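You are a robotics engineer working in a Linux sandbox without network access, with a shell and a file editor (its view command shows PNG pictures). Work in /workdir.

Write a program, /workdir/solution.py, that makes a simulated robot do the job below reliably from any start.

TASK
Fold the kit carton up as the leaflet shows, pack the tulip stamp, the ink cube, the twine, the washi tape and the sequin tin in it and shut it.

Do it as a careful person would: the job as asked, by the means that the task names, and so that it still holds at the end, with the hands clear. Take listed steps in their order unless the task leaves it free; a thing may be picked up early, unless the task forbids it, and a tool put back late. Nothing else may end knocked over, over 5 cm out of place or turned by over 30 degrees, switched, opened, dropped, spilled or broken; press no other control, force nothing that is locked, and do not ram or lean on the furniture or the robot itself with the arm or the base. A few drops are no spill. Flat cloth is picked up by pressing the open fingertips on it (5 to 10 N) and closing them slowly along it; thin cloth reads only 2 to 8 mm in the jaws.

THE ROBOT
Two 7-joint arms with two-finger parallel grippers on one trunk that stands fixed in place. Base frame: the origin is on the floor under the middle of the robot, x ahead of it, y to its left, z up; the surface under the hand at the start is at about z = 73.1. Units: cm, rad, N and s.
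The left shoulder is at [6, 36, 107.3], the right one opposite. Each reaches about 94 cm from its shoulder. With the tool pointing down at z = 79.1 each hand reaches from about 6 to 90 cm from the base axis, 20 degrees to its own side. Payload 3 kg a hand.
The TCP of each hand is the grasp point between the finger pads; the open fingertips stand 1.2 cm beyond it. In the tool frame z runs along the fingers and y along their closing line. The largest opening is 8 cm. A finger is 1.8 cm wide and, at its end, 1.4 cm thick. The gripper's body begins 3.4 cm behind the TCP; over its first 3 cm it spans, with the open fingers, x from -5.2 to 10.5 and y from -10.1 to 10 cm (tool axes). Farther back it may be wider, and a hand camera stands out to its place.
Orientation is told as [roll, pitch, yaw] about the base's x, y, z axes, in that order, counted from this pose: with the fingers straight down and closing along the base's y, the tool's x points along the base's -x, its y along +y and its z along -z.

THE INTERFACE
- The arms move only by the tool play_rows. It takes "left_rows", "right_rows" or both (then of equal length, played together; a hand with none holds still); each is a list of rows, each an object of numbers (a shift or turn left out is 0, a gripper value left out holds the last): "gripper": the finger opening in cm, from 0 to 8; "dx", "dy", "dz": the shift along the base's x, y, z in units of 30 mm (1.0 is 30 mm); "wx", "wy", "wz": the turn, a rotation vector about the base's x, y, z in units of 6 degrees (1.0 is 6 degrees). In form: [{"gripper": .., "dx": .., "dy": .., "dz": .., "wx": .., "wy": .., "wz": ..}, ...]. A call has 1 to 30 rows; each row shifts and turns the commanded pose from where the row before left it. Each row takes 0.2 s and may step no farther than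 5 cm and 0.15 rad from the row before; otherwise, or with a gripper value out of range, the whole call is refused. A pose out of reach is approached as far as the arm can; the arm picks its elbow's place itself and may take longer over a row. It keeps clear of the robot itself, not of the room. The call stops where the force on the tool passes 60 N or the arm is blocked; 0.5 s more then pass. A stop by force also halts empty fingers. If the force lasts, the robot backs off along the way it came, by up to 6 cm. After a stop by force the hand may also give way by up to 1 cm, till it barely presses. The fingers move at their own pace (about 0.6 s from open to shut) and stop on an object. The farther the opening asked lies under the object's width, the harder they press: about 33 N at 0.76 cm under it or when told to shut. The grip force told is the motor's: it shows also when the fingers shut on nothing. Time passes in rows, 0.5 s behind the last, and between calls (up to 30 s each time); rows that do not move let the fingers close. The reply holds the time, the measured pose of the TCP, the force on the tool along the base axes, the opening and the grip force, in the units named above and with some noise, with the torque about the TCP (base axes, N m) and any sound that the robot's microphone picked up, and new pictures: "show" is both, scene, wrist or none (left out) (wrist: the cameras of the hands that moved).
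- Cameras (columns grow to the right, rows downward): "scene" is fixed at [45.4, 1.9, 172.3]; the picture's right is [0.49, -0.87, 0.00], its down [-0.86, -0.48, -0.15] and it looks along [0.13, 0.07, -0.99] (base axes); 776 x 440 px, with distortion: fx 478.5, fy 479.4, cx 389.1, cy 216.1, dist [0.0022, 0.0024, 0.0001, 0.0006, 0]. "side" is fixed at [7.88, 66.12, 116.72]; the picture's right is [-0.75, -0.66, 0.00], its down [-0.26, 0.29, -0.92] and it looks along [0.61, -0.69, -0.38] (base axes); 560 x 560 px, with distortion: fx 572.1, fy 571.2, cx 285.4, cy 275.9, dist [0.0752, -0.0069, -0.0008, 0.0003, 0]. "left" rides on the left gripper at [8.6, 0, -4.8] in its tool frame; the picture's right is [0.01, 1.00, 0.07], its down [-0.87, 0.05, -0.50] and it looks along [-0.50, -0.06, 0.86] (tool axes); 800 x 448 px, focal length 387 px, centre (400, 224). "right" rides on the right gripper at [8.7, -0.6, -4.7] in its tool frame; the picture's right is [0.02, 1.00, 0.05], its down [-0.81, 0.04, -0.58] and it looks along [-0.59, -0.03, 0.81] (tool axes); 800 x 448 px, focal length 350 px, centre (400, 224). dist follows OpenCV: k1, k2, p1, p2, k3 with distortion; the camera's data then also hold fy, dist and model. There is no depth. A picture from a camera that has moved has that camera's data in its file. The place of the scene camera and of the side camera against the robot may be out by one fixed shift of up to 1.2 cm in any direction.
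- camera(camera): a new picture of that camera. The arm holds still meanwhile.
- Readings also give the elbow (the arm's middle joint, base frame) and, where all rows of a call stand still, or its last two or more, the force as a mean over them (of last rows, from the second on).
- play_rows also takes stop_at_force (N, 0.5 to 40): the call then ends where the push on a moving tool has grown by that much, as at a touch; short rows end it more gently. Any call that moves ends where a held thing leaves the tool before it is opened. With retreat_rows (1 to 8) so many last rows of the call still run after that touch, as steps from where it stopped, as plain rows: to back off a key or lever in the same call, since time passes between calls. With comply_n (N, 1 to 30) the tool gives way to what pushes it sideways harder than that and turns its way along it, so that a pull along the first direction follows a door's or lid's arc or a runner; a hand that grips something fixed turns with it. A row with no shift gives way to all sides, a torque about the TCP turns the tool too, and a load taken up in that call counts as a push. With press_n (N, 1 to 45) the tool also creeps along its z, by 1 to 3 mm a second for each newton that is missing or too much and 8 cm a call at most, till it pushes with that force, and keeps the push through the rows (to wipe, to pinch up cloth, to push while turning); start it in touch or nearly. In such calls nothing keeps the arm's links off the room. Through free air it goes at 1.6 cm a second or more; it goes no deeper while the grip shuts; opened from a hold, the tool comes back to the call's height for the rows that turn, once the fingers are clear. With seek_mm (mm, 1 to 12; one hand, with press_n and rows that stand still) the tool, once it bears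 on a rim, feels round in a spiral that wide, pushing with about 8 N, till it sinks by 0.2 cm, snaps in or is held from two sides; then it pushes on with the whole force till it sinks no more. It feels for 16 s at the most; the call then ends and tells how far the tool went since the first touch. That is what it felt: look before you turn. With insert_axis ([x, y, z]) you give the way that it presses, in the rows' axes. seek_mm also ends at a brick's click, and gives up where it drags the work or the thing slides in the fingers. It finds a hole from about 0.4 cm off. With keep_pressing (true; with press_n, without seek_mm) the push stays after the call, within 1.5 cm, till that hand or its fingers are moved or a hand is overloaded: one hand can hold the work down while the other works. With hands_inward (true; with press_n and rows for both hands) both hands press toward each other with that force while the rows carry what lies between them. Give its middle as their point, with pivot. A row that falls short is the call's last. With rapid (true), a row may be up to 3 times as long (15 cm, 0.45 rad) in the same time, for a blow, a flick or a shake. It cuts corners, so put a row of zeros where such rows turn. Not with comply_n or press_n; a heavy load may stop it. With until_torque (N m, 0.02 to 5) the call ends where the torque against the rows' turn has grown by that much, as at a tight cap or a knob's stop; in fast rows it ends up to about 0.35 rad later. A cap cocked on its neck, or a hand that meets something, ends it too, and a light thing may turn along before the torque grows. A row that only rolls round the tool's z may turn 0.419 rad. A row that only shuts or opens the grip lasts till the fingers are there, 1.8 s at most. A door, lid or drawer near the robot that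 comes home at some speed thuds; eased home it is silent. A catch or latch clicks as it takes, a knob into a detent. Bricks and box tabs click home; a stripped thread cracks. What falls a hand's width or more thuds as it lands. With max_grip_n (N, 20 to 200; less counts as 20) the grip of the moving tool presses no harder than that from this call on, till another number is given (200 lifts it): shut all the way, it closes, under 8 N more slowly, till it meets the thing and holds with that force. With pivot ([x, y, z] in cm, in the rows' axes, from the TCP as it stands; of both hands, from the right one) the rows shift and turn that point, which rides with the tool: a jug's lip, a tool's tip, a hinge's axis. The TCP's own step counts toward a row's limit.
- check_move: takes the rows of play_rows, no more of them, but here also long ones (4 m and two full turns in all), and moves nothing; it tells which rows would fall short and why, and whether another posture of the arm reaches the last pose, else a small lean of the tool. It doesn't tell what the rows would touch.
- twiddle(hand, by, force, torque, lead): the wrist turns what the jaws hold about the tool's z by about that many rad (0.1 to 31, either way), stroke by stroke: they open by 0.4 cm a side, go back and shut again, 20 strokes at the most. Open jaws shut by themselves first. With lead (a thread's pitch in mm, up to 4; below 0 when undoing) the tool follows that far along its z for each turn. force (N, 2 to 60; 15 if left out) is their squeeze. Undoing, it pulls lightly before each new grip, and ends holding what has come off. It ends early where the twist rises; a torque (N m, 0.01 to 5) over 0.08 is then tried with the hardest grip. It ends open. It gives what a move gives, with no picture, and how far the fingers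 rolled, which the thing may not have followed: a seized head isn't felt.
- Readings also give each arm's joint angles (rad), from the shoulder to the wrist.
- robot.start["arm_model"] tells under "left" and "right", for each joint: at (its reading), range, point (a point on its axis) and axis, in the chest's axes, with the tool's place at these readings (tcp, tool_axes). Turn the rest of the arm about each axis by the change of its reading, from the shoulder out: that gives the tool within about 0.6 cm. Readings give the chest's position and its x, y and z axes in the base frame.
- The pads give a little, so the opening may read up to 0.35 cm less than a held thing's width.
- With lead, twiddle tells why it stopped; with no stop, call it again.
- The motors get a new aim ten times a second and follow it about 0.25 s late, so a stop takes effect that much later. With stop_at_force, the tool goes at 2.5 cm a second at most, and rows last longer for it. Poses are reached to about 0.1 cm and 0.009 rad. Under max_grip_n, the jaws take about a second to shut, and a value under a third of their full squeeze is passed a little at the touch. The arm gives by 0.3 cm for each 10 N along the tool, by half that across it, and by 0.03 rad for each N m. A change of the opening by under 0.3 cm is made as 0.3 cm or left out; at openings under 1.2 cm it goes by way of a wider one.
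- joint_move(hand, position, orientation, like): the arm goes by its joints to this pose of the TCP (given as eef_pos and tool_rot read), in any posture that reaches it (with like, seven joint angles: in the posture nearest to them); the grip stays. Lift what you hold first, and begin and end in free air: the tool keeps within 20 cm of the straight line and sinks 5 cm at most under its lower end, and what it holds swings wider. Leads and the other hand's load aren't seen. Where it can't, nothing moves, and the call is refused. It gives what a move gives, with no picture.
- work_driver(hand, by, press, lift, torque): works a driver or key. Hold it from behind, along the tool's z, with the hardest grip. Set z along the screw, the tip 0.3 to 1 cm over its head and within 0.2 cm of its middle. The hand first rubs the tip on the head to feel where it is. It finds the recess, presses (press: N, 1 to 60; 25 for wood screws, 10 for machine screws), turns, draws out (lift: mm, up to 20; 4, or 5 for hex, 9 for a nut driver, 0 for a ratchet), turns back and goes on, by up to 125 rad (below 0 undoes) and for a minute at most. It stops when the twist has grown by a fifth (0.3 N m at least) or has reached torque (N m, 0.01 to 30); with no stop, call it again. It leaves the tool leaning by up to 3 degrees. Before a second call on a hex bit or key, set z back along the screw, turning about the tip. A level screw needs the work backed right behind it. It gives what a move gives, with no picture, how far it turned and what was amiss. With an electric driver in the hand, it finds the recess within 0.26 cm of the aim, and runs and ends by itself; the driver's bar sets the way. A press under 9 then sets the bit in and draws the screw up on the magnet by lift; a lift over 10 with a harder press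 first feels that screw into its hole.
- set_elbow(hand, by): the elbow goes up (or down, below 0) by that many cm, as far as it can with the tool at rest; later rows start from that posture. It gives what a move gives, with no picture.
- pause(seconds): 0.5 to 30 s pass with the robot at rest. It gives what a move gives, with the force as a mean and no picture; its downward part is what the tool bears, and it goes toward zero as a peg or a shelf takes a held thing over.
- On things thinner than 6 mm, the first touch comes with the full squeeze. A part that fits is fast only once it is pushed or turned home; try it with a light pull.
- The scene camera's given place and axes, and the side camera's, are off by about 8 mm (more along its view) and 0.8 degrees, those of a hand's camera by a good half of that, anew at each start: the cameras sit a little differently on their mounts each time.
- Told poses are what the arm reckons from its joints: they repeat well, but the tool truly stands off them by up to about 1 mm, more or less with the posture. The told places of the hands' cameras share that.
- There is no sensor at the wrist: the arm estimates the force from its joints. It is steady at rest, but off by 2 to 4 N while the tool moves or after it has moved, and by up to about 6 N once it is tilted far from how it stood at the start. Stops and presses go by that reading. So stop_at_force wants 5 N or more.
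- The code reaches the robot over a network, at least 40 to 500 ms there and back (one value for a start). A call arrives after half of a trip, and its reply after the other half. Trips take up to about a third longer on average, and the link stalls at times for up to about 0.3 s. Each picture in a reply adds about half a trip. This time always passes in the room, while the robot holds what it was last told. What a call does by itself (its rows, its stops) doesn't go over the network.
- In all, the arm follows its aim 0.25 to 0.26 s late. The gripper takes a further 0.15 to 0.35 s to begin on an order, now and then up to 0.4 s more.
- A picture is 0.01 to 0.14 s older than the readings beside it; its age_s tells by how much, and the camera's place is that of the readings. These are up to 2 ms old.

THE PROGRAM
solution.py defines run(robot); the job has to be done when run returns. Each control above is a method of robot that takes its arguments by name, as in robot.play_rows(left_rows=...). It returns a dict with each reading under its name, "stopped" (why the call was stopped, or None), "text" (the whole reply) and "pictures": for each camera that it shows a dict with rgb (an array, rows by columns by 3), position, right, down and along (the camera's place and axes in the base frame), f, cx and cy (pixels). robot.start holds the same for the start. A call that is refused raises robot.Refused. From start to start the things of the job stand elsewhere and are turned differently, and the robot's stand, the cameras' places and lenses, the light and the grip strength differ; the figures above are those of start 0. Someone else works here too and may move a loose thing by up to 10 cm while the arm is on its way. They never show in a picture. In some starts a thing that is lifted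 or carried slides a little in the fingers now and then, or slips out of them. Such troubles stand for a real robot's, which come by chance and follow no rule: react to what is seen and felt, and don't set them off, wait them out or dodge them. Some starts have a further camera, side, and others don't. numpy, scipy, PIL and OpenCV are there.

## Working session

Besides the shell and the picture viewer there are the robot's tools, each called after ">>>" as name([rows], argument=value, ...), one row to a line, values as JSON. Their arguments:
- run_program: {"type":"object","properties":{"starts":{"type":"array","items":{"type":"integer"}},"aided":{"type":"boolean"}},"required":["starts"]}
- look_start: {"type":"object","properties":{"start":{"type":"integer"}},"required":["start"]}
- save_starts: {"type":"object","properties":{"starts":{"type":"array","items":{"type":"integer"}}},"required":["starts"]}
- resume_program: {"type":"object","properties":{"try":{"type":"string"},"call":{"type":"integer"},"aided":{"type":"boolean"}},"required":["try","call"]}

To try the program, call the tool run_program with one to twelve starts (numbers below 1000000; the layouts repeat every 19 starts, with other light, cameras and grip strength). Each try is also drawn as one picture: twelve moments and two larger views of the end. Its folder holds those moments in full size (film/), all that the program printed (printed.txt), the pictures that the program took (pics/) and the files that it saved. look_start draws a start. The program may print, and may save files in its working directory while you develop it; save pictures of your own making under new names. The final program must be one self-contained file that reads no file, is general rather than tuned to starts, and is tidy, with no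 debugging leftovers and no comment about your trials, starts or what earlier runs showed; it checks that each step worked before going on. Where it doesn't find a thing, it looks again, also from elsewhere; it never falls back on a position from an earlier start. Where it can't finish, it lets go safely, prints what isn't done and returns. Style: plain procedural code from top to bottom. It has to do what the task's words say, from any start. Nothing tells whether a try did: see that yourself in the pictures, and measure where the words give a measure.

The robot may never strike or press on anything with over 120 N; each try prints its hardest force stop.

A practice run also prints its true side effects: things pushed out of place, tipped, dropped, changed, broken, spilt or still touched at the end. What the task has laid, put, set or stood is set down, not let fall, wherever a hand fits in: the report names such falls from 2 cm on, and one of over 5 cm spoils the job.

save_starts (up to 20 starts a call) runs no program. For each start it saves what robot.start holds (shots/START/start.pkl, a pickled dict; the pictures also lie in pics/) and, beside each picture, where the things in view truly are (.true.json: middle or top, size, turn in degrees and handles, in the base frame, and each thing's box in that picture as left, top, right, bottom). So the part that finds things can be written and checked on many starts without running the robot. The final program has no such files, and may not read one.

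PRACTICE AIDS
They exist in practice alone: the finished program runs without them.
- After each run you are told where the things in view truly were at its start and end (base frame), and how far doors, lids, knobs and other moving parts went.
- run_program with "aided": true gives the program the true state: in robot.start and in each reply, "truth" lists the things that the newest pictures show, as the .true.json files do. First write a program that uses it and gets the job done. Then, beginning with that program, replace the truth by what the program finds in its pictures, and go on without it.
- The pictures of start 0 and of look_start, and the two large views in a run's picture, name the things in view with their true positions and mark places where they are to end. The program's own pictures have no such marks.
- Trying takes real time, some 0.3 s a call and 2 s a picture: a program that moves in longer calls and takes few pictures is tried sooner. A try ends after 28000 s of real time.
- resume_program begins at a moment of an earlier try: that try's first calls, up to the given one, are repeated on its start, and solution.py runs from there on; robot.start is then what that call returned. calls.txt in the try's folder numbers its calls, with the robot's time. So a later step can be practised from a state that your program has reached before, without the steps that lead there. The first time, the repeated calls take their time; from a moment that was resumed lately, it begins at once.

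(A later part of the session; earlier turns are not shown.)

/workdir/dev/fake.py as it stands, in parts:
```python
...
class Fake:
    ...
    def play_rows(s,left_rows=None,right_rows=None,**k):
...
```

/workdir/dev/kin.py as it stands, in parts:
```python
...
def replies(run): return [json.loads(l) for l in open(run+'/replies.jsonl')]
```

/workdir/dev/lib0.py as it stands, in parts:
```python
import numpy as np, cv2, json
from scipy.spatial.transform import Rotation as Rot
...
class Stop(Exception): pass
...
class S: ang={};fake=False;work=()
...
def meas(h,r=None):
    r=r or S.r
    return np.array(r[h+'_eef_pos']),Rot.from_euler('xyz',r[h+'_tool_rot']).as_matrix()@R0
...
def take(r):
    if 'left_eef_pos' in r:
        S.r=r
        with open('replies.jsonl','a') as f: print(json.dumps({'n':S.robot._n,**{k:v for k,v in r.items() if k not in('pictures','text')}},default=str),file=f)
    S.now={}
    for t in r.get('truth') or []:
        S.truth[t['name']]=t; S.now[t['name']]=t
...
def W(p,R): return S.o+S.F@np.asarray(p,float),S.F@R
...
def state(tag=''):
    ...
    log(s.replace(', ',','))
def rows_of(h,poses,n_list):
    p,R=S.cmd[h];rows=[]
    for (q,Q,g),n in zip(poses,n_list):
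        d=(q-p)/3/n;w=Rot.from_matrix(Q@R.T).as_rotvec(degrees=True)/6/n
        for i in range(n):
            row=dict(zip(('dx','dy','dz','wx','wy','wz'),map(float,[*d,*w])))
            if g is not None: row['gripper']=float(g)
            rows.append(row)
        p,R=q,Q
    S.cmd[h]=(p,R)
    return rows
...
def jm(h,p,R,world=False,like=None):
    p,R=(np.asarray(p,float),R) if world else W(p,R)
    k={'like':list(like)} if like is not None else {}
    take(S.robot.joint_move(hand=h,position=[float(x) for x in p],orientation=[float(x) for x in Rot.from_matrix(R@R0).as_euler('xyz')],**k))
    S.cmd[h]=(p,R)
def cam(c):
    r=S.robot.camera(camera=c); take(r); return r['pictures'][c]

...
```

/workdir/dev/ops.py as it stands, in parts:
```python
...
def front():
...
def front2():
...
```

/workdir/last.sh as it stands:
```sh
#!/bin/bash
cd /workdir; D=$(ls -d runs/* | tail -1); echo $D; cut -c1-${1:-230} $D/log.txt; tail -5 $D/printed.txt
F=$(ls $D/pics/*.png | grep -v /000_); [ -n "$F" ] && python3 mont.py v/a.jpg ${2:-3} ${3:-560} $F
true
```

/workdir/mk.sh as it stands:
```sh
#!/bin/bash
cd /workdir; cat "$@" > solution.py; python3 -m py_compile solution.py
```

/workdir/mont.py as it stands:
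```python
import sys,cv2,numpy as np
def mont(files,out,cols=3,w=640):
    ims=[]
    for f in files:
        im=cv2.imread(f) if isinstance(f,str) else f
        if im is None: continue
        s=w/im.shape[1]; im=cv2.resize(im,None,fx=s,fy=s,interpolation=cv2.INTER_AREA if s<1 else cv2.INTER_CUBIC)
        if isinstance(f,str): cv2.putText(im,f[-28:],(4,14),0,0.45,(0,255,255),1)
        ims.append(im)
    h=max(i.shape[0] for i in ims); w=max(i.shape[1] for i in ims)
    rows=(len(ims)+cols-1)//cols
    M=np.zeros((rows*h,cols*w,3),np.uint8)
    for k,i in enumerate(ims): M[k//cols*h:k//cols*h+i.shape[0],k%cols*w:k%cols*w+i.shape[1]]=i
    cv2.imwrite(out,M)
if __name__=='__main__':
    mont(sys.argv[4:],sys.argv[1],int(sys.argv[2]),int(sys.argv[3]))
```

```bash
cd /workdir && cat dev/kin.py dev/fake.py dev/carton.py dev/lay.py dev/scan.py; ls runs
```

```text
import numpy as np,pickle,json
from scipy.spatial.transform import Rotation as Rot
R0=np.diag([-1.,1,-1])
_s=pickle.load(open('/workdir/shots/13/start.pkl','rb'))
M={h:{k:np.array(v,float) for k,v in m.items()} for h,m in _s['arm_model'].items()}
CH=np.array([0,0,107.3])
def rod(a,t):
    K=np.array([[0,-a[2],a[1]],[a[2],0,-a[0]],[-a[1],a[0],0]]);return np.eye(3)+np.sin(t)*K+(1-np.cos(t))*K@K
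def fk(h,q):
    m=M[h];R=np.eye(3);t=CH.copy();P=[];A=[]
    for i in range(7):
        a=m['axis'][i]/np.linalg.norm(m['axis'][i]);p=m['point'][i]
        P.append(R@p+t);A.append(R@a)
        Q=rod(a,q[i]-m['at'][i]);t=t+R@(p-Q@p);R=R@Q
    return R@m['tcp']+t,R@m['tool_axes'].T,np.array(P),np.array(A)
def jac(p,P,A): return np.vstack([np.cross(A,p-P).T/100,A.T])
def ik(h,q,p,R,n=30,Wt=np.ones(7)):
    q=np.array(q,float);lo,hi=M[h]['range'].T
    for i in range(n):
        a,B,P,A=fk(h,q);e=np.r_[(p-a)/100,Rot.from_matrix(R@B.T).as_rotvec()]
        if np.abs(e).max()<1e-4: break
        J=jac(a,P,A)*Wt;d=Wt*(J.T@np.linalg.solve(J@J.T+1e-4*np.eye(6),e))
        q=np.clip(q+d*min(1,.15/np.abs(d).max()),lo,hi)
    return q,np.abs(e).max()
def shapes(h,q,g=8):
    """list of (name,kind,params): capsules (a,b,r) and boxes (c,R,half)"""
    p,R,P,A=fk(h,q);x,y,z=R.T;w=P[4];a6=A[5]*(1 if h=='left' else -1)
    f=A[4]*np.sign(A[4]@(w-P[3]));s=1 if h=='left' else -1
    u=(P[2]-P[1])/31.6;ax=P[6]-10.7*z
    caps=[('upper',P[1],P[1]+22*u,6.3),('elbow',P[3]+5.5*A[3],P[3]-5.5*A[3],6.3),('fore',w-30*f,w-21*f,5.7),('fore2',w-20*f-4*a6,w-4*f-9*a6,3.6),
      ('l5',w-8.3*a6,w-5*a6,4.9),('l6a',w-2*a6,w+1.8*a6,5.0),('l6b',ax-4*z,ax+6.5*z,4.7),('l6c',w,ax,4.5),('pilot',ax+8*z,ax+8*z+6.3*s*y,3.0)]
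    return caps,hand_boxes(p,R,g)
CR=Rot.from_euler('y',-32,degrees=True).as_matrix()
def hand_boxes(p,R,g):
    I=np.eye(3)
    b=[('body',(0,0,-4.4),I,(2.1,10.1,1.0)),('body2',(0,0,-8.2),I,(2.9,10.0,2.8)),('bbox',(-4.1,0,-5.4),I,(1.1,1.75,2.0)),('cam',(9.2,0,-5.9),CR,(1.4,1.6,1.3)),('rod',(5.6,0,-7.4),Rot.from_euler('y',-22,degrees=True).as_matrix(),(3,.5,.5))]
    for s in(1,-1):
        b+=[('tip',(0,s*(g/2+.7),.3),I,(.9,.7,.9)),('fing',(0,s*(g/2+1.5),-2),I,(1.05,1.1,1.4))]
    return [(n,p+R@np.array(c,float),R@Q,np.array(hf)) for n,c,Q,hf in b]
_G={}
def bpts(b):
    n,c,R,hf=b;k=tuple(hf)
    if k not in _G:
        ax=[np.linspace(-t,t,int(np.ceil(2*t/1.0))+1) for t in hf]
        g=np.stack(np.meshgrid(*ax),-1).reshape(-1,3);_G[k]=g[(np.abs(np.abs(g)-hf)<1e-6).sum(1)>=2]
    return c+_G[k]@R.T
def bsd(b,X):
    d=np.abs((X-b[1])@b[2])-b[3];return np.linalg.norm(np.maximum(d,0),axis=1)+np.minimum(d.max(1),0)
def cloud(sh):
    caps,boxes=sh;X=[];r=[];N=[]
    for n,a,b,rr in caps:
        k=int(np.linalg.norm(a-b)/1.5)+2;X.append(np.linspace(a,b,k));r+=[rr]*k;N+=[n]*k
    for b in boxes:
        q=bpts(b);X.append(q);r+=[0]*len(q);N+=[b[0]]*len(q)
    return np.vstack(X),np.array(r),N
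def dist(s1,s2):
    best=(99,'','')
    for k,(a,b) in enumerate(((s1,s2),(s2,s1))):
        X,r,N=cloud(a)
        for o in b[0]+b[1]:
            if np.ndim(o[2])==1:
                v=o[2]-o[1];t=np.clip((X-o[1])@v/(v@v),0,1);d=np.linalg.norm(X-o[1]-t[:,None]*v,axis=1)-o[3]-r
            else: d=bsd(o,X)-r
            i=d.argmin()
            if d[i]<best[0]: best=(round(float(d[i]),1),)+((N[i],o[0]) if k==0 else (o[0],N[i]))
    return best
def proj(p,W):
    d=W-np.array(p['position']);z=d@np.array(p['along']);x=d@np.array(p['right'])/z;y=d@np.array(p['down'])/z
    if 'dist' in p:
        k=p['dist'];r=x*x+y*y;s=1+k[0]*r+k[1]*r*r;x,y=x*s,y*s
    return np.stack([p['f']*x+p['cx'],p.get('fy',p['f'])*y+p['cy']],-1),z
def replies(run): return [json.loads(l) for l in open(run+'/replies.jsonl')]
import sys,os,pickle,json,copy,importlib.util
sys.path.insert(0,'/workdir/dev')
from kin import *
import carton
class Fake:
    class Refused(Exception): pass
    def __init__(s,start):
        s.start=pickle.load(open(f'/workdir/shots/{start}/start.pkl','rb'))
        s.truth=json.load(open(f'/workdir/shots/{start}/pics/000_scene.true.json'))['things'];s.start['truth']=s.truth
        for k in ('left side','right side','left front ear','right front ear','front wall'):
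            if not any(t['name']=='kit carton '+k for t in s.truth): s.truth.append({'name':'kit carton '+k,'now':0.})
        s.zt=s.truth[0]['foot_top_z'][0];s._n=1;s.t=0
        s.q={h:np.array(s.start[h+'_joint angles']) for h in M};s.g={h:8 for h in M}
        s.c={h:fk(h,s.q[h])[:2] for h in M};s.reset()
    def reset(s): s.d=(99,);s.low=(99,);s.lim=(99,);s.err=0;s.cd=(99,)
    def check(s,last=True):
        sh={h:shapes(h,s.q[h],s.g[h]) for h in M}
        s.d=min(s.d,dist(sh['left'],sh['right']))
        for h in M:
            X,r,N=cloud(sh[h]);z=X[:,2]-r-s.zt+np.array([9*(n in('tip','fing')) for n in N]);s.low=min(s.low,(round(z.min(),1).item(),h[0]+N[z.argmin()]))
            S=s.S
            for k in carton.PAN:
                X=carton.outline(k,getattr(S,'ang',{}),.7)
                if X[:,2].max()<.4 or not hasattr(S,'F') or (not last and h in getattr(S,'work',())): continue
                X=S.o+X@S.F.T
                for b in sh[h][1]:
                    if h in getattr(S,'work',()) and b[0] in('tip','fing'): continue
                    s.cd=min(s.cd,(round(bsd(b,X).min()-.15,1).item(),h[0]+b[0],k))
            m=np.minimum(s.q[h]-M[h]['range'][:,0],M[h]['range'][:,1]-s.q[h]);s.lim=min(s.lim,(round(m.min(),2).item(),h[0]+str(m.argmin()+1)))
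    def reply(s):
        s._n+=1;r={'stopped':None,'time':s.t,'truth':s.truth,'pictures':s.start['pictures'],'text':'time: 0'}
        for h in M:
            p,R=s.c[h];r.update({h+'_eef_pos':p.tolist(),h+'_tool_rot':Rot.from_matrix(R@R0).as_euler('xyz').tolist(),h+'_contact_force':[0,0,0],h+'_moment':[0,0,0],h+'_finger_gap':s.g[h],h+'_grasp_force':0,h+'_joint angles':s.q[h].tolist()})
        return r
    def report(s):
        o=' '.join(f'{n}{v}' for n,v,t in(('arms',s.d,1.8),('low',s.low,.25),('lim',s.lim,.2),('card',s.cd,.5)) if v[0]<t)+(' IKERR %.3f'%s.err if s.err>.003 else '');s.reset();return o
    def play_rows(s,left_rows=None,right_rows=None,**k):
        n=len(left_rows or right_rows);assert n<=30
        for i in range(n):
            for h,rows in(('left',left_rows),('right',right_rows)):
                if not rows: continue
                w=rows[i];d=3*np.array([w.get(a,0) for a in('dx','dy','dz')]);o=6*np.array([w.get(a,0) for a in('wx','wy','wz')]);assert np.linalg.norm(d)<=5 and np.linalg.norm(o)<=8.59
                s.c[h]=(s.c[h][0]+d,Rot.from_rotvec(o,degrees=True).as_matrix()@s.c[h][1]);s.g[h]=w.get('gripper',s.g[h])
                s.q[h],e=ik(h,s.q[h],*s.c[h]);s.err=max(s.err,e)
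            if i%3==2 or i==n-1: s.check(i==n-1)
        s.t+=n*.2+.7
        return s.reply()
    def joint_move(s,hand,position,orientation,like=None):
        s.c[hand]=(np.array(position,float),Rot.from_euler('xyz',orientation).as_matrix()@R0);s.q[hand],e=ik(hand,s.q[hand] if like is None else like,*s.c[hand],n=200);s.err=max(s.err,e);s.check();return s.reply()
    def camera(s,camera): return s.reply()
    def pause(s,seconds): return s.reply()
if __name__=='__main__':
    sp=importlib.util.spec_from_file_location('sol','/workdir/solution.py');m=importlib.util.module_from_spec(sp);sp.loader.exec_module(m)
    os.makedirs('/tmp/fk',exist_ok=True);os.chdir('/tmp/fk');os.system('rm -f *')
    f=Fake(int(sys.argv[1]))
    def st(tag=''):
        o=f.report()
        if o.strip(): print(tag,o)
    m.state=st;f.S=m.S;m.S.fake=True;m.run(f)
import numpy as np
from scipy.spatial.transform import Rotation as Rot
def sym(p): return p+[(-x,y) for x,y in p[::-1]]
PAN={'base':(None,(0,0),(0,1),sym([(8.17,-8.68),(8.17,8.68)])),
'fw':('base',(0,-8.68),(0,-1),sym([(8.34,-8.68),(8.34,-13.78)])),
'wt':('fw',(0,-13.78),(0,-1),sym([(8.34,-13.78),(7.9,-14.44)])),
'iw':('wt',(0,-14.44),(0,-1),sym([(7.9,-14.44),(7.6,-19.3),(6.15,-19.3),(6.15,-19.6),(2.85,-19.6),(2.85,-19.3)])),
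'bw':('base',(0,8.68),(0,1),sym([(8.17,8.68),(8.17,13.78)])),
'lid':('bw',(0,13.78),(0,1),sym([(7.75,13.78),(7.75,30.06)])),
'fl':('lid',(0,30.06),(0,1),sym([(7.1,30.06),(5.95,34.25)]))}
for n,s in(('L',-1),('R',1)):
    PAN[n+'s']=('base',(s*8.17,0),(s,0),[(s*8.17,-8.32),(s*13.27,-8.32),(s*13.27,8.32),(s*8.17,8.32)])
    PAN[n+'w']=('lid',(s*7.72,20),(s,0),[(s*x,y) for x,y in((7.75,14.3),(9.6,15.2),(11.2,16.9),(11.9,19.2),(11.9,27.7),(7.75,29.3))])
    for m,t in(('f',-1),('b',1)):
        PAN[n+m+'e']=(n+'s',(s*10,t*8.32),(0,t),[(s*x,t*y) for x,y in((8.49,8.32),(13.1,8.32),(13.1,12.3),(12.1,14.2),(8.49,14.2))])
def pose(k,ang):
    par,c,u,_=PAN[k]
    if par is None: return np.eye(3),np.zeros(3)
    R,t=pose(par,ang);c=np.array([*c,.15]);Q=Rot.from_rotvec(np.radians(ang.get(k,0))*np.array([u[1],-u[0],0])).as_matrix()
    return R@Q,t+R@(c-Q@c)
def outline(k,ang,step=None):
    R,t=pose(k,ang);P=np.array([(*p,.15) for p in PAN[k][3]])
    if step: P=np.vstack([np.linspace(a,b,int(np.linalg.norm(a-b)/step)+2) for a,b in zip(P,np.roll(P,-1,0))]);P=np.vstack([P.mean(0)+f*(P-P.mean(0)) for f in(1,.7,.4)])
    return P@R.T+t
import json,numpy as np,glob
def things(s):
    T={}
    for f in glob.glob(f'/workdir/shots/{s}/pics/*.true.json'):
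        for t in json.load(open(f))['things']: T[t['name']]=t
    return T
if __name__=='__main__':
  for s in range(19):
    T=things(s);c=T['kit carton'];a=np.radians(c['yaw']);R=np.array([[np.cos(a),np.sin(a)],[-np.sin(a),np.cos(a)]])
    print(s,c['centre'],c['yaw'],*[np.round(R@(np.array(T[k]['centre'][:2])-c['centre'][:2])).astype(int).tolist() if k in T else None for k in('tulip stamp','ink cube','twine','washi tape','sequin tin')])
import sys;sys.path.insert(0,'/workdir/dev')
from kin import *
from lib0 import tool,Rx,Ry,Rz,V
np.set_printoptions(precision=2,suppress=True,linewidth=170)
HOME={'up':[.06,-.12,.07,2.47,0,.8,.12],'o1':[-1.7,.43,1.85,2.44,-.54,.9,.52],'o2':[-1.53,.84,1.75,2.39,-.93,1.16,.8],'o3':[-1.41,1.32,1.79,2.35,-1.24,1.55,.97]}
def reach(h,home,p,R):
    q=np.array(HOME[home]);p0,Q0=fk(h,q)[:2];w=Rot.from_matrix(R@Q0.T).as_rotvec()
    for t in np.linspace(0,1,20): q,e=ik(h,q,p0+t*(p-p0),Rot.from_rotvec(t*w).as_matrix()@Q0)
    return q,e
def ev(L,Rr,home,cs=((50,-10),(50,4),(58,-10),(58,4))):
    d=(99,);lim=(99,)
    for c in cs:
        sh=[]
        for h,(p,R,g) in(('left',L),('right',Rr)):
            q,e=reach(h,home,V(*c,73)+p,R);sh.append(shapes(h,q,g))
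            m=np.minimum(q-M[h]['range'][:,0],M[h]['range'][:,1]-q);lim=min(lim,(round(m.min(),2).item(),h[0]+str(m.argmin()+1)))
        d=min(d,dist(*sh))
    return f"{d[0]:5.1f} {d[1]}/{d[2]} {lim[0]}{lim[1]}".ljust(28)
def show(n,L,Rr,homes=HOME): print(n.ljust(12),*[ev(L,Rr,k) for k in homes])
if __name__=='__main__':
    show('biteN V',((0,2,1.7),tool(90,35),8),((-13,-6,4),tool(90),0))
    show('biteF V',((0,2,1.7),tool(90,35),8),((13,-6,4),tool(90),0))
    show('biteN T',((3.5,1,1.5),tool(180,10),8),((-13,-6,4),tool(90),0))
    show('biteN T',((3.5,1,1.5),tool(0,10),8),((-13,-6,4),tool(90),0))
    show('biteF T',((-3.5,1,1.5),tool(0,5),8),((13,-6,4),tool(90),0))
    show('overN T',((0,7,1.5),tool(0,10),8),((-5.5,-7,4),tool(90,-25),0))
    show('overF T',((0,7,1.5),tool(0,10),8),((5.5,-7,4),tool(90,-25),0))
    show('front',((0,7,1.5),tool(0,10),8),((0,-16,6),tool(0),0))
    show('front',((0,7,1.5),tool(0,0),8),((0,-16,6),tool(0,25),0))
    show('roll',((0,16,1.5),tool(90,35),8),((0,-6,7),tool(0),0))
002_start0
003_start13
004_start13
005_start13
006_start13
007_start13
008_start13
009_start13
010_start13
011_start13
012_start13
013_start13
014_start13
015_start13
016_start13
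017_start13
018_start13
019_start13
020_start13
021_start13
022_start13
023_start13
024_start13
025_start13
026_start12
026_start32
026_start9
027_start32
```

```bash
cd /workdir && ./last.sh; cat runs/027_start32/calls.txt | tail -70 | cut -c1-120
```

```text
runs/027_start32
lift t122 n3 R[11.04,-6.91,12.53] F[1,2,0] g0.0 C[-0.3,0.2,0.1] y0 t0 Ls=90 Rs=91 Rfe=-28 Lbe=-26 Rbe=-28
hover t124 n4 R[11.34,-7.06,12.54] F[1,2,1] g0.0 C[0.0,0.0,0.1] y0 t0 Rs=91 Rfe=-28 Lbe=-26 Rbe=-28
press t127 n5 R[11.3,-7.08,12.59] F[2,2,1] g0.0 C[0.2,-0.1,0.1] y0 t0 Rs=91 Rfe=-28 Lbe=-26 Rbe=-28
over t132 n6 R[14.38,-8.67,2.61] F[0,0,0] g8.0 C[0.1,0.0,0.1] y0 t0 Rs=91 Rfe=-28 Lbe=-26 Rbe=-28
swept t138 n7 R[9.29,-6.78,2.59] F[-1,-2,0] g8.0 C[0.1,0.0,0.1] y0 t0 Rs=89 Rfe=134 Lbe=-26 Rbe=-28
pinch t142 n8 R[7.64,-6.74,2.58] F[2,0,2] g1.74 C[0.1,-0.1,0.1] y0 t0 Rs=89 Rfe=152 Rbe=-28
dwelt t152 n9 R[7.64,-6.75,2.58] F[2,0,2] g1.74 C[0.1,-0.1,0.1] y0 t0 Rs=89 Rfe=152 Rbe=-28
off t156 n10 R[8.49,-9.34,11.6] F[0,-1,0] g8.0 C[0.1,-0.1,0.1] y0 t0 Rs=84 Rfe=91 Lbe=-26 Rbe=-28
over t160 n11 R[-14.35,-8.62,2.5] F[1,0,-1] g8.0 C[0.1,-0.1,0.1] y0 t0 Ls=90 Lfe=-26 Lbe=-26 Rbe=-28
swept t167 n12 R[-9.14,-6.67,2.56] F[1,-1,0] g8.0 C[0.1,-0.1,0.1] y0 t0 Ls=88 Lfe=136 Lbe=-26 Rbe=-28
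pinch t170 n13 R[-7.47,-6.71,2.6] F[-2,1,-1] g1.74 C[0.1,-0.1,0.1] y0 t0 Ls=85 Lfe=155 Rbe=-28
dwelt t180 n14 R[-7.46,-6.71,2.6] F[-2,1,-1] g1.74 C[0.1,-0.1,0.1] y0 t0 Ls=85 Lfe=155 Rbe=-28
off t184 n15 R[-8.42,-9.43,11.53] F[0,1,-1] g8.0 C[0.2,-0.1,0.1] y0 t0 Ls=82 Lfe=92 Lbe=-26 Rbe=-28
lift t190 n18 R[0.12,-17.92,14.03] F[0,2,1] g8.0 C[0.0,0.0,0.1] y0 t0 Lbe=-26 Rbe=-28
hover t194 n20 L[-7.98,21.95,14.0] F[0,-1,-1] g0.0 C[0.0,0.0,0.1] y0 t0 Ls=82 Rs=84 Lfe=92 Rfe=91
press t197 n21 L[-8.03,21.93,14.03] F[-1,-1,-1] g0.0 C[-0.0,0.1,0.1] y0 t0 Ls=82 Rs=84 Lfe=92 Rfe=91
over t200 n22 L[-14.35,8.8,2.53] F[-2,-1,1] g7.96 C[0.0,0.0,0.1] y0 t0 Ls=82 Rs=84 Lfe=92 Rfe=91 Lbe=-26
swept t206 n23 L[-9.2,6.88,2.52] F[-1,0,0] g7.98 C[0.0,0.0,0.1] y0 t0 Ls=82 Rs=84 Lfe=92 Rfe=91 Lbe=130
pinch t211 n24 L[-7.49,6.81,2.61] F[0,0,1] g1.85 C[0.1,0.0,0.1] y0 t0 Ls=88 Rs=84 Lfe=92 Rfe=91 Lbe=151
dwelt t221 n25 L[-7.5,6.81,2.61] F[0,0,1] g1.85 C[0.1,0.0,0.1] y0 t0 Ls=88 Rs=84 Lfe=92 Rfe=91 Lbe=151
off t225 n26 L[-8.36,9.46,11.5] F[-1,-2,-1] g8.0 C[0.1,0.0,0.1] y0 t0 Ls=81 Rs=84 Lfe=92 Rfe=91 Lbe=90
over t230 n27 L[14.42,8.61,2.49] F[-2,-1,-1] g8.0 C[0.1,0.0,0.1] y0 t0 Ls=81 Rs=84 Lfe=92 Rfe=91 Rbe=-28
swept t236 n28 L[9.31,6.71,2.54] F[-2,1,0] g8.0 C[0.1,0.0,0.1] y0 t0 Ls=81 Rs=82 Lfe=92 Rfe=91 Rbe=134
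pinch t240 n29 L[7.55,6.77,2.49] F[0,0,0] g1.83 C[0.1,0.0,0.1] y0 t0 Rs=90 Lfe=92 Rfe=91 Lbe=90 Rbe=152
dwelt t250 n30 L[7.57,6.76,2.49] F[0,1,0] g1.83 C[0.1,0.0,0.1] y0 t0 Rs=90 Lfe=92 Rfe=91 Lbe=90 Rbe=152
off t255 n31 L[8.55,9.51,11.48] F[-1,-2,0] g7.98 C[0.1,0.0,0.1] y0 t0 Ls=81 Rs=83 Lfe=92 Rfe=91 Rbe=90
lift t262 n34 L[0.1,21.87,14.03] F[0,-1,-1] g7.98 C[0.0,-0.1,0.1] y0 t0 Rs=83 Lfe=92 Rfe=91
end t266 n35 L[0.07,21.98,14.04] F[-1,-1,0] g7.98 C[0.0,0.0,0.1] y0 t0 Rbe=90
hover t270 n37 R[0.13,-21.94,13.97] F[1,1,0] g0.0 C[0.0,0.0,0.1] y0 t0 Ls=81 Rs=83 Lbe=90 Rbe=90
press t273 n38 R[0.05,-21.98,14.05] F[0,0,1] g0.0 C[0.3,0.0,0.1] y0 t0 Ls=81 Rs=83 Lbe=90 Rbe=90
over t276 n39 R[0.01,-21.67,2.25] F[0,0,0] g0.0 C[0.0,0.0,0.1] y0 t0 Ls=81 Rs=83 Lbe=90 Rbe=90
pre0.6 t280 n41 R[0.06,-20.64,1.32] F[-1,-14,3] g0.0 C[0.0,0.0,0.1] y0 t0 Lfe=92 Rfe=91 Lbe=90 Rbe=90
b1 t283 n42 R[0.1,-20.07,3.42] F[0,-12,1] g0.0 C[0.1,0.1,0.1] y0 t0 Lfe=92 Rfe=91 Lbe=90 Rbe=90 fw=2 wt=11 iw=11
b2 t292 n44 R[0.05,-17.78,5.6] F[0,-5,4] g0.0 C[0.1,0.1,0.1] y0 t0 Lfe=92 Rfe=91 Lbe=90 Rbe=90 wt=47 iw=15
off t295 n45 R[-0.03,-21.7,12.24] F[-1,-1,-2] g0.0 C[0.1,0.1,0.1] y0 t0 Ls=81 Rs=83 Lbe=90 Rbe=90 wt=20 iw=4
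b3 t304 n47 R[-0.02,-13.78,9.18] F[1,-2,-2] g0.0 C[0.2,0.1,0.2] y0 t1 Lfe=92 Rfe=91 Lbe=90 Rbe=90 fw=43 wt=37 iw=10 bw=1
up t307 n48 R[-0.01,-7.35,9.21] F[1,0,1] g0.0 C[0.2,0.1,0.1] y0 t0 Lfe=94 Rfe=93 Lbe=90 Rbe=90 fw=91 wt=35 iw=9
dwelt t317 n49 R[-0.0,-7.35,9.22] F[1,0,1] g0.0 C[0.2,0.1,0.1] y0 t0 Lfe=94 Rfe=93 Lbe=90 Rbe=90 fw=91 wt=35 iw=9
rest t324 n51 R[-0.07,-20.96,13.21] F[-1,0,-1] g6.01 C[0.2,0.1,0.1] y0 t0 Ls=81 Rs=83 Lbe=90 Rbe=90 wt=21 iw=4
lift t327 n53 R[-0.03,-20.93,13.16] F[-1,1,-1] g6.01 C[-0.2,0.1,0.1] y0 t0 Ls=81 Rs=83 Lbe=90 Rbe=90 fw=51 wt=21 iw=4
hover t330 n54 R[0.19,-21.01,13.17] F[-1,0,0] g6.01 C[0.0,0.0,0.1] y0 t0 Lbe=90 Rbe=90 wt=21 iw=4
press t332 n55 R[0.14,-21.03,13.2] F[-1,0,0] g6.01 C[0.2,-0.1,0.1] y0 t0 Lbe=90 Rbe=90 wt=21 iw=4
again t341 n57 R[-0.05,-10.16,9.75] F[1,-3,0] g5.98 C[0.0,0.0,0.2] y0 t1 Lfe=95 Rfe=97 fw=91 wt=35 iw=9 bw=1
level t345 n58 R[-0.01,-8.75,6.97] F[-1,-5,6] g5.94 C[0.0,0.0,0.1] y0 t0 Lfe=106 Rfe=109 fw=92 wt=53 iw=35
down t347 n59 R[0.08,-8.68,6.61] F[-7,-11,29] g5.9 C[0.1,0.0,0.1] y0 t0 Lfe=106 Rfe=108 fw=92 wt=55 iw=39
catch t352 n60 R[-0.06,-7.29,5.5] F[3,-1,3] g3.15 C[0.1,0.0,0.1] y0 t0 Lfe=92 Rfe=91 fw=90 wt=78 iw=41
tuck140 t356 n62 R[-0.07,-7.43,5.2] F[-1,0,12] g2.81 C[0.1,0.0,0.1] y0 t0 Lfe=92 Rfe=91 fw=89 wt=84 iw=42
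tuck160 t360 n63 R[-0.1,-7.85,4.59] F[-1,-1,1] g1.57 C[0.2,0.2,0.2] y0 t0 Lfe=90 Rfe=90 fw=89 wt=94 iw=66 STOP:stopped in row 10 (right hand): the held thing left the tool; the commanded pose
27 89.3 s pause
28 92.9 s play_rows
29 96.6 s play_rows
30 101.2 s play_rows
31 104.9 s play_rows
32 114.9 s pause
33 118.5 s play_rows
34 120.2 s play_rows
35 121.8 s play_rows
36 124.4 s play_rows
37 127.4 s play_rows
38 131.5 s play_rows
39 137.9 s play_rows
40 141.7 s play_rows
41 151.7 s pause
42 155.8 s play_rows
43 160.2 s play_rows
44 166.6 s play_rows
45 170.3 s play_rows
46 180.3 s pause
47 184.3 s play_rows
48 186.3 s play_rows
49 188.1 s play_rows
50 189.7 s play_rows
51 191.8 s play_rows
52 194.4 s play_rows
53 197.4 s play_rows
54 200.0 s play_rows
55 206.3 s play_rows
56 210.6 s play_rows
57 220.6 s pause
58 225.3 s play_rows
59 229.8 s play_rows
60 236.2 s play_rows
61 240.5 s play_rows
62 250.4 s pause
63 254.6 s play_rows
64 258.6 s play_rows
65 260.4 s play_rows
66 262.0 s play_rows
67 266.5 s play_rows
68 267.0 s camera
69 270.0 s play_rows
70 272.9 s play_rows
71 275.5 s play_rows
72 278.5 s play_rows
73 279.9 s play_rows
74 282.6 s play_rows
75 285.4 s play_rows
76 292.0 s play_rows
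77 295.0 s play_rows
78 297.0 s play_rows
79 303.6 s play_rows
80 307.1 s play_rows
81 317.1 s pause
82 317.6 s camera
83 323.6 s play_rows
84 325.4 s play_rows
85 326.7 s play_rows
86 329.5 s play_rows
87 332.5 s play_rows
88 339.4 s play_rows
89 341.4 s play_rows
90 344.6 s play_rows
91 346.9 s play_rows
92 352.2 s play_rows
93 352.6 s camera
94 355.9 s play_rows
95 359.8 s play_rows
96 360.3 s camera
```

View /workdir/start0/pics/000_scene.png

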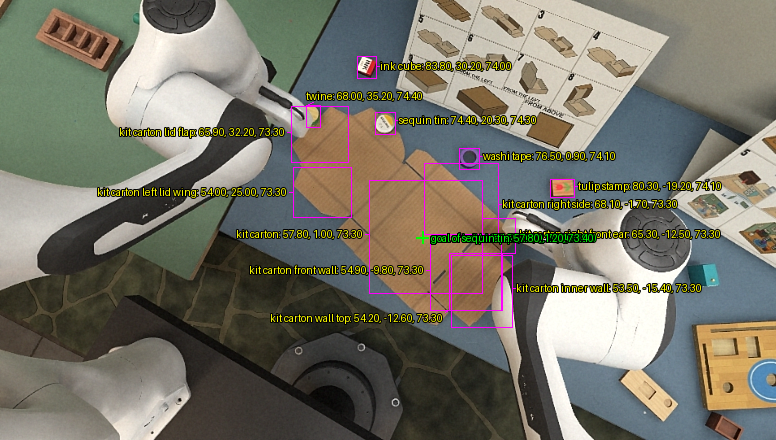

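```bash
cd /workdir && python3 - <<'E'
import json
R=[json.loads(l) for l in open('runs/027_start32/replies.jsonl')]
print(R[-1]['stopped'])
print({k:v for k,v in R[-1].items() if k!='truth'})
for t in R[-1]['truth']: print(t)
E
ls runs/027_start32/pics | head -30
```

```text
stopped in row 10 (right hand): the held thing left the tool; the commanded pose is now the measured one
{'n': 63, 'stopped': 'stopped in row 10 (right hand): the held thing left the tool; the commanded pose is now the measured one', 'time': 359.8, 'left_eef_pos': [60.7, 17.51, 74.85], 'left_tool_rot': [0.0, 0.071, -0.15], 'left_contact_force': [-1.5, 0.4, 6.1], 'left_mean force': [-5.09, 3.89, 30.7], 'left_moment': [0.18, -0.06, 0.0], 'left_finger_gap': 7.98, 'left_grasp_force': 0.0, 'left_joint angles': [-0.063, 0.719, 0.367, 1.998, -0.438, 0.574, 0.459], 'left_elbow': [32.71, 34.69, 126.01], 'right_eef_pos': [56.57, -9.04, 77.89], 'right_tool_rot': [0.023, 0.004, -0.155], 'right_contact_force': [-1.2, -0.6, 1.3], 'right_mean force': [-0.17, -0.64, 7.41], 'right_moment': [0.22, 0.04, 0.22], 'right_finger_gap': 1.57, 'right_grasp_force': 22.9, 'right_joint angles': [0.435, 0.572, 0.049, 2.117, -0.014, 0.442, 0.644], 'right_elbow': [27.61, -25.49, 129.42], "right joints allow a turn about the tool's z of": [2.094, -4.887], 'chest position': [-0.02, 0.02, 107.3], 'chest axes': [[1.0, 0.0, 0.0], [0.0, 1.0, -0.0001], [0.0, 0.0001, 1.0]], 'stopped in row 10 (right hand)': 'the held thing left the tool; the commanded pose is now the measured one'}
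{'name': 'kit carton', 'centre': [58.1, -1.1, 73.5], 'size': [16.3, 17.3, 0.3], 'yaw': -9.0, 'tilt': 0, 'foot_top_z': [73.3, 73.7]}
{'name': 'tulip stamp', 'centre': [81.4, 0.3, 74.3], 'size': [3.6, 4.4, 2.0], 'yaw': 153.0, 'tilt': 0, 'foot_top_z': [73.3, 75.3]}
{'name': 'kit carton inside', 'top': [58.1, -0.9, 73.6], 'size': [13.6, 13.6], 'yaw': -9.0}
{'name': 'ink cube', 'centre': [78.8, 13.1, 74.2], 'size': [3.4, 3.4, 1.9], 'yaw': -39.0, 'tilt': 0, 'foot_top_z': [73.3, 75.2]}
{'name': 'twine', 'centre': [71.7, -18.4, 74.3], 'size': [3.9, 3.9, 2.0], 'yaw': -81.0, 'tilt': 0, 'foot_top_z': [73.3, 75.3]}
{'name': 'washi tape', 'centre': [80.9, -32.5, 74.1], 'size': [4.4, 4.4, 1.7], 'yaw': 16.0, 'tilt': 0, 'foot_top_z': [73.3, 75.0]}
{'name': 'sequin tin', 'centre': [77.4, -5.0, 74.2], 'size': [4.7, 4.7, 1.8], 'yaw': -159.0, 'tilt': 0, 'foot_top_z': [73.3, 75.1]}
{'name': 'kit carton wall top', 'centre': [56.8, -9.4, 78.6], 'moves': 'turns', 'axis': [-0.99, 0.15, 0.0], 'pivot': [56.7, -9.7, 78.6], 'now': 93.9, 'shut_open': [90.0, 0.0]}
{'name': 'kit carton inner wall', 'centre': [57.0, -8.2, 76.2], 'handles': [[57.1, -7.6, 74.6]], 'moves': 'turns', 'axis': [-0.99, 0.15, 0.0], 'pivot': [56.8, -9.1, 78.6], 'now': 66.2, 'shut_open': [90.0, 0.0]}
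{'name': 'kit carton front wall', 'centre': [56.7, -9.7, 76.1], 'moves': 'turns', 'axis': [-0.99, 0.15, 0.0], 'pivot': [56.7, -9.7, 73.5], 'now': 89.2, 'shut_open': [90.0, 0.0]}
{'name': 'kit carton lid', 'centre': [61.4, 20.6, 73.4], 'moves': 'turns', 'axis': [0.99, -0.15, 0.0], 'pivot': [60.1, 12.5, 73.4], 'now': 0.0, 'shut_open': [90.0, 0.0]}
{'name': 'kit carton left front ear', 'centre': [51.6, -8.5, 76.0], 'handles': [[53.9, -8.9, 75.0]], 'moves': 'turns', 'axis': [0.0, 0.0, 1.0], 'pivot': [48.7, -8.1, 76.1], 'now': 89.9, 'shut_open': [90.0, 0.0]}
{'name': 'kit carton right front ear', 'centre': [61.9, -10.1, 76.1], 'handles': [[59.7, -9.8, 75.6]], 'moves': 'turns', 'axis': [0.0, 0.0, -1.0], 'pivot': [64.8, -10.6, 76.1], 'now': 89.7, 'shut_open': [90.0, 0.0]}
{'name': 'kit carton back wall', 'centre': [59.8, 10.0, 73.4], 'moves': 'turns', 'axis': [0.99, -0.15, 0.0], 'pivot': [59.4, 7.4, 73.4], 'now': 0.2, 'shut_open': [90.0, 0.0]}
{'name': 'kit carton left lid wing', 'centre': [51.9, 22.4, 73.4], 'handles': [[50.5, 23.8, 73.4]], 'moves': 'turns', 'axis': [0.15, 0.99, 0.0], 'pivot': [53.8, 21.7, 73.4], 'now': 0.1, 'shut_open': [90.0, 0.0]}
{'name': 'kit carton right lid wing', 'centre': [71.0, 19.4, 73.4], 'handles': [[72.7, 20.3, 73.4]], 'moves': 'turns', 'axis': [-0.15, -0.99, 0.0], 'pivot': [69.0, 19.4, 73.4], 'now': 0.1, 'shut_open': [90.0, 0.0]}
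098_side.json
098_side.png
114_side.json
114_side.png
127_side.json
127_side.png
131_side.json
131_side.png
```

View /workdir/v/a.jpg

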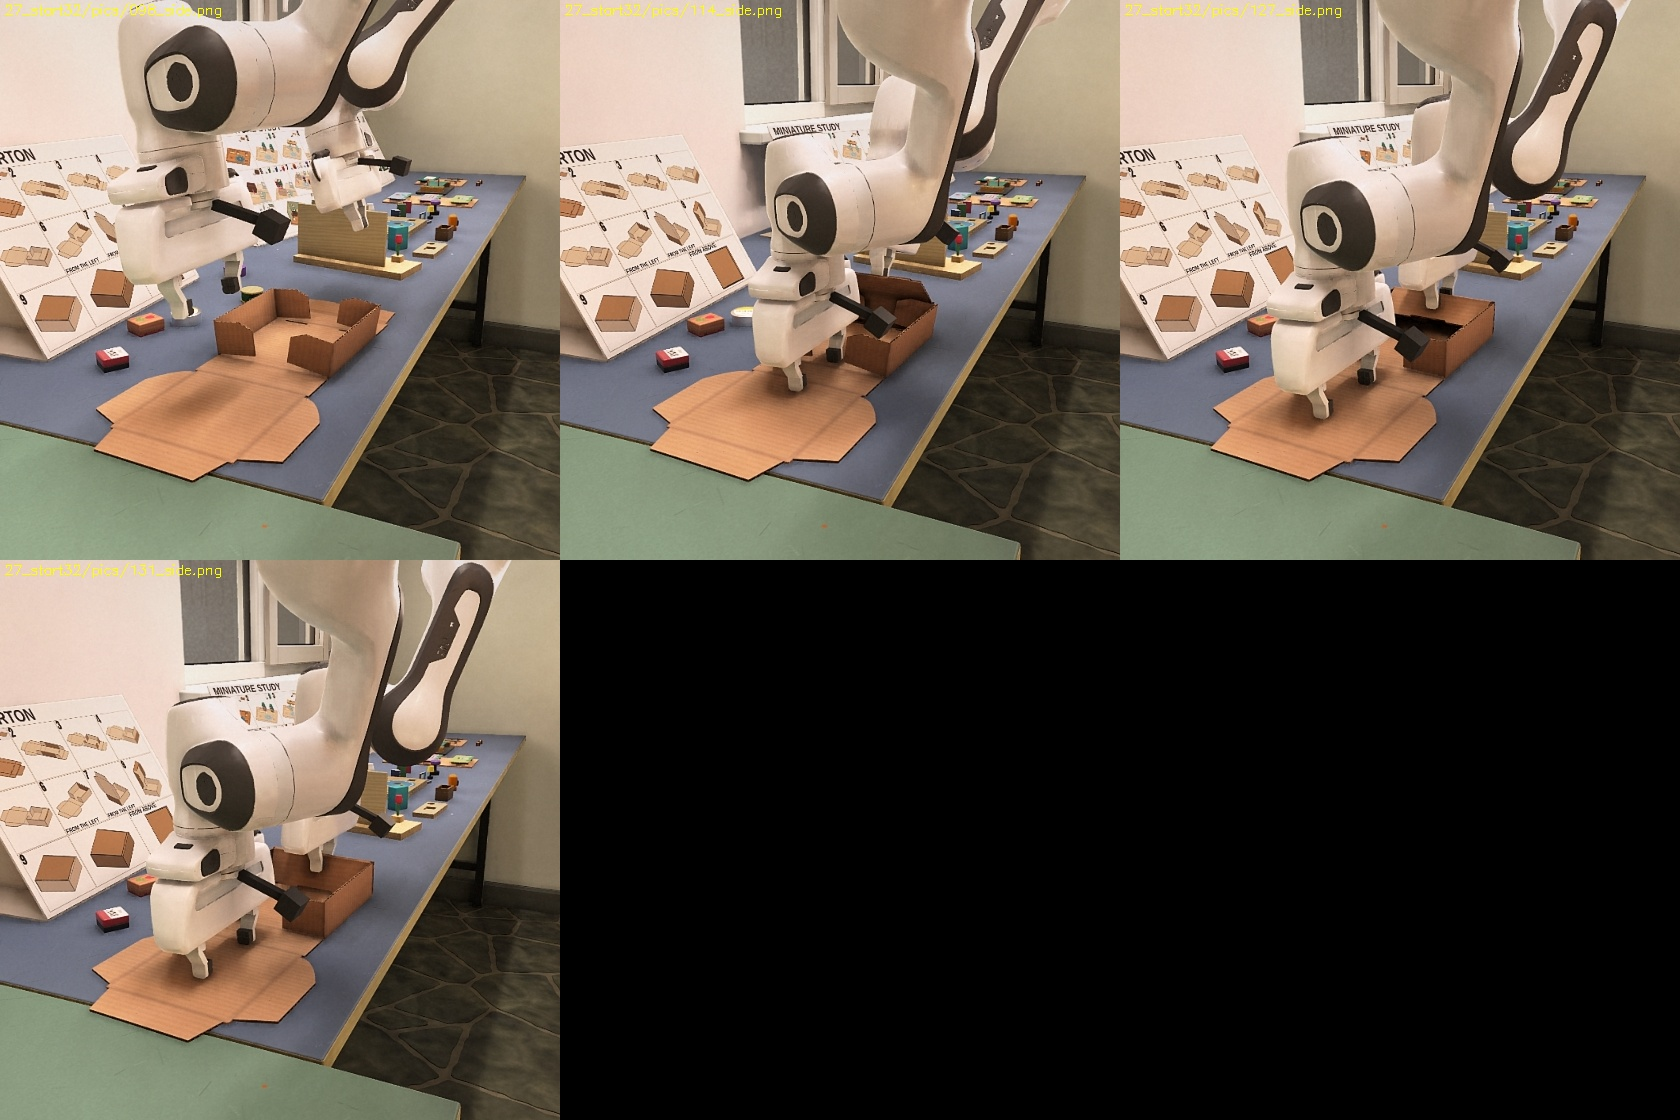

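```bash
cd /workdir && python3 - <<'E'
import re
s=open('dev/lib0.py').read()
a=s.index('def rows_of');b=s.index('def jm(')
new='''def row(a,b,g):
    d=(b[0]-a[0])/3;w=Rot.from_matrix(b[1]@a[1].T).as_rotvec(degrees=True)/6
    r=dict(zip(('dx','dy','dz','wx','wy','wz'),map(float,[*d,*w])))
    if g is not None: r['gripper']=float(np.clip(g,0,8))
    return r
def go(tag='',left=None,right=None,step=3.,turn=7.,world=False,hold=0,**kw):
    hs={h:[((np.asarray(w[0],float),w[1]) if world else W(w[0],w[1]))+(w[2] if len(w)>2 else None,) for w in ws] for h,ws in(('left',left),('right',right)) if ws}
    m=max(len(v) for v in hs.values())
    path={h:[] for h in hs};at={h:S.cmd[h] for h in hs}
    for i in range(m):
        to={h:v[min(i,len(v)-1)] for h,v in hs.items()}
        w={h:Rot.from_matrix(to[h][1]@at[h][1].T).as_rotvec() for h in hs}
        n=max(1,*[int(np.ceil(max(np.linalg.norm(to[h][0]-at[h][0])/step,np.degrees(np.linalg.norm(w[h]))/turn)-1e-6)) for h in hs])
        for h in hs: path[h]+=[(at[h][0]+(to[h][0]-at[h][0])*k/n,Rot.from_rotvec(w[h]*k/n).as_matrix()@at[h][1],to[h][2]) for k in range(1,n+1)]
        at=to
    for h in hs: path[h]+=[path[h][-1]]*hold
    n=len(path[h]);i=0;stops=0
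    while i<n:
        k=dict(kw)
        if i+30<n: k.pop('show',None)
        rows={}
        for h,v in path.items():
            v=v[i:i+30];rows[h+'_rows']=[row(a,b,b[2]) for a,b in zip([S.cmd[h]]+v,v)];S.cmd[h]=v[-1][:2]
        take(S.robot.play_rows(**rows,**k))
        why=S.r['stopped']
        if why:
            for h in S.cmd:
                path.setdefault(h,[(*S.cmd[h],None)]*n);S.cmd[h]=meas(h)
            if 'left the tool' in why and stops<5:
                state(tag+'~');stops+=1;i+=int(re.search(r'row (\\d+)',why)[1])-1;continue
            if 'stop_at_force' not in kw: state(tag);cam('side');raise Stop()
            break
        i+=30
    if tag: state(tag)
    return S.r
'''
s=s[:a]+new+s[b:]
s=s.replace('import numpy as np, cv2, json','import numpy as np, cv2, json, re')
open('dev/lib0.py','w').write(s)
E
cat > dev/e8.py <<'E'
def main(robot): front();front2()
E
./mk.sh dev/lib0.py dev/ops.py dev/e8.py
```

```text
(no output)
```

>>> resume_program(try="027_start32", call=67, aided=true)

```text
start 32: the program ran to its end; ended at 376 s after 35 calls; force stops 0; side effects: none; picture: runs/028_start32/film.png
truly, at the start (base frame, cm): kit carton middle [57.2, -1.3, 73.4], turned -9.0 degrees; tulip stamp middle [81.4, 0.3, 74.3], turned 153.0 degrees; kit carton inside top [57.3, -1.1, 73.6], turned -9.0 degrees; ink cube middle [78.8, 13.1, 74.2], turned -39.0 degrees; twine middle [71.6, -18.4, 74.3], turned -81.0 degrees; washi tape middle [80.9, -32.5, 74.1], turned 16.0 degrees; sequin tin middle [77.4, -5.0, 74.2], turned -159.0 degrees; model window wall middle [62.9, -45.0, 79.6], turned -15.0 degrees; model tulip middle [51.6, -47.4, 76.9], turned -105.0 degrees; kit carton back wall middle [58.9, 9.8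, 73.4], turned to -0.0 degrees (shut 90.0, open 0.0); kit carton inner wall middle [54.7, -18.0, 73.4], turned to 0.0 degrees (shut 90.0, open 0.0); kit carton lid middle [60.6, 20.4, 73.4], turned to 0.0 degrees (shut 90.0, open 0.0); kit carton wall top middle [55.1, -15.2, 73.4], turned to -0.0 degrees (shut 90.0, open 0.0); kit carton left lid wing middle [51.0, 22.2, 73.4], turned to 0.0 degrees (shut 90.0, open 0.0); kit carton left back ear middle [48.4, 11.4, 73.4], turned to 0.0 degrees (shut 90.0, open 0.0); kit carton right lid wing middle [70.2, 19.3, 73.4], turned to 0.0 degrees (shut 90.0, open 0.0)
truly, at the end (base frame, cm): kit carton middle [57.9, -1.3, 73.4], turned -9.0 degrees; tulip stamp middle [81.4, 0.3, 74.3], turned 153.0 degrees; kit carton inside top [57.9, -1.1, 73.6], turned -9.0 degrees; ink cube middle [78.8, 13.1, 74.2], turned -39.0 degrees; twine middle [71.7, -18.4, 74.3], turned -81.0 degrees; washi tape middle [80.9, -32.5, 74.1], turned 16.0 degrees; sequin tin middle [77.4, -5.0, 74.2], turned -159.0 degrees; kit carton lid middle [61.2, 20.4, 73.4], turned to 0.1 degrees (shut 90.0, open 0.0); kit carton wall top middle [56.2, -12.8, 77.8], turned to 56.1 degrees (shut 90.0, open 0.0); kit carton inner wall middle [56.5, -10.5, 79.4], turned to 42.0 degrees (shut 90.0, open 0.0); kit carton back wall middle [59.6, 9.8, 73.4], turned to -0.1 degrees (shut 90.0, open 0.0); kit carton left back ear middle [53.9, 7.7, 76.0], turned to 89.6 degrees (shut 90.0, open 0.0); kit carton front wall middle [56.4, -11.4, 75.5], turned to 52.9 degrees (shut 90.0, open 0.0); kit carton left lid wing middle [51.7, 22.2, 73.4], turned to 0.1 degrees (shut 90.0, open 0.0); kit carton right back ear middle [64.4, 6.1, 76.0], turned to 90.3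 degrees (shut 90.0, open 0.0); kit carton right lid wing middle [70.8, 19.3, 73.4], turned to 0.1 degrees (shut 90.0, open 0.0)
truly, parts that move: kit carton back wall turns from 90 (shut) to 0 (open) degrees: -0 at the start, -0.2 to 0.5 on the way, -0.1 at the end; kit carton inner wall turns from 90 (shut) to 0 (open) degrees: 0 at the start, 0 to 73.2 on the way, 42 at the end; kit carton lid turns from 90 (shut) to 0 (open) degrees: 0 at the start, 0 to 0.2 on the way, 0.1 at the end; kit carton wall top turns from 90 (shut) to 0 (open) degrees: -0 at the start, -0 to 97 on the way, 56.1 at the end; kit carton left lid wing turns from 90 (shut) to 0 (open) degrees: 0 at the start, 0 to 0.1 on the way, 0.1 at the end; kit carton left back ear turns from 90 (shut) to 0 (open) degrees: 0 at the start, -26.3 to 150.9 on the way, 89.6 at the end; kit carton right lid wing turns from 90 (shut) to 0 (open) degrees: 0 at the start, 0 to 0.1 on the way, 0.1 at the end; kit carton right back ear turns from 90 (shut) to 0 (open) degrees: -27.9 at the start, -27.9 to 152.5 on the way, 90.3 at the end
```

```bash
cd /workdir && ./last.sh 260 | tail -16
```

```text
rest t323 n16 R[-0.14,-20.96,13.3] F[-1,1,0] g6.01 C[0.2,0.1,0.1] y0 t0 Ls=81 Rs=83 Lbe=90 Rbe=90 wt=20 iw=4
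lift t326 n18 R[-0.11,-20.93,13.26] F[0,1,-1] g6.01 C[-0.1,0.1,0.1] y0 t0 Ls=81 Rs=83 Lbe=90 Rbe=90 fw=51 wt=20 iw=4
hover t330 n19 R[0.02,-21.03,13.25] F[1,0,-1] g6.01 C[0.0,0.0,0.1] y0 t0 Lbe=90 Rbe=90 wt=20 iw=4
press t333 n20 R[-0.04,-21.05,13.29] F[0,0,-1] g6.01 C[0.2,-0.1,0.1] y0 t0 Lbe=90 Rbe=90 wt=20 iw=4
again t342 n22 R[-0.1,-10.17,9.77] F[1,-2,2] g5.98 C[0.0,0.0,0.2] y0 t1 Lfe=95 Rfe=97 fw=91 wt=35 iw=8
level t345 n23 R[-0.06,-8.7,6.97] F[-3,-7,8] g5.92 C[0.1,0.0,0.1] y0 t0 Lfe=107 Rfe=110 fw=92 wt=53 iw=35
down t347 n24 R[0.04,-8.59,6.61] F[-8,-10,28] g5.9 C[0.1,0.1,0.1] y0 t0 Lfe=107 Rfe=110 fw=92 wt=56 iw=38
catch t352 n25 R[-0.08,-7.26,5.58] F[3,-1,2] g3.15 C[0.1,0.1,0.1] y0 t0 Lfe=92 Rfe=91 fw=90 wt=80 iw=36
tuck140 t356 n27 R[-0.06,-7.48,4.92] F[3,0,6] g2.62 C[0.1,0.1,0.1] y0 t0 Lfe=90 Rfe=90 fw=89 wt=95 iw=38
tuck160~ t357 n28 R[-0.08,-7.44,4.92] F[0,1,0] g2.6 C[0.1,0.1,0.1] y0 t0 Lfe=90 Rfe=90 fw=89 wt=95 iw=38 STOP:stopped in row 1 (right hand): the held thing left the tool; the commanded pose 
tuck160 t360 n29 R[0.04,-7.8,4.68] F[-4,2,11] g2.02 C[0.2,0.0,0.1] y0 t0 Lfe=90 Rfe=90 fw=89 wt=97 iw=52
tuck180 t364 n30 R[0.03,-8.07,4.69] F[-3,6,14] g1.47 C[0.2,0.0,0.1] y0 t0 Lfe=90 Rfe=90 fw=89 wt=92 iw=70
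pinch t366 n31 R[0.05,-8.1,4.69] F[-3,3,16] g1.43 C[0.2,0.0,0.1] y0 t0 Lfe=90 Rfe=90 fw=89 wt=90 iw=73
open t369 n32 R[0.05,-8.08,4.82] F[0,-1,1] g3.99 C[0.3,0.0,0.1] y0 t0 Lfe=89 Rfe=89 fw=86 wt=77 iw=57
off t372 n33 R[-0.07,-20.08,12.97] F[0,0,1] g3.99 C[0.3,0.0,0.1] y0 t0 Lbe=90 Rbe=90 wt=56 iw=42
lift t375 n35 R[-0.0,-20.0,12.97] F[0,1,0] g3.99 C[-0.0,0.1,0.1] y0 t0 Lbe=90 Rbe=90 fw=53 wt=56 iw=42
```

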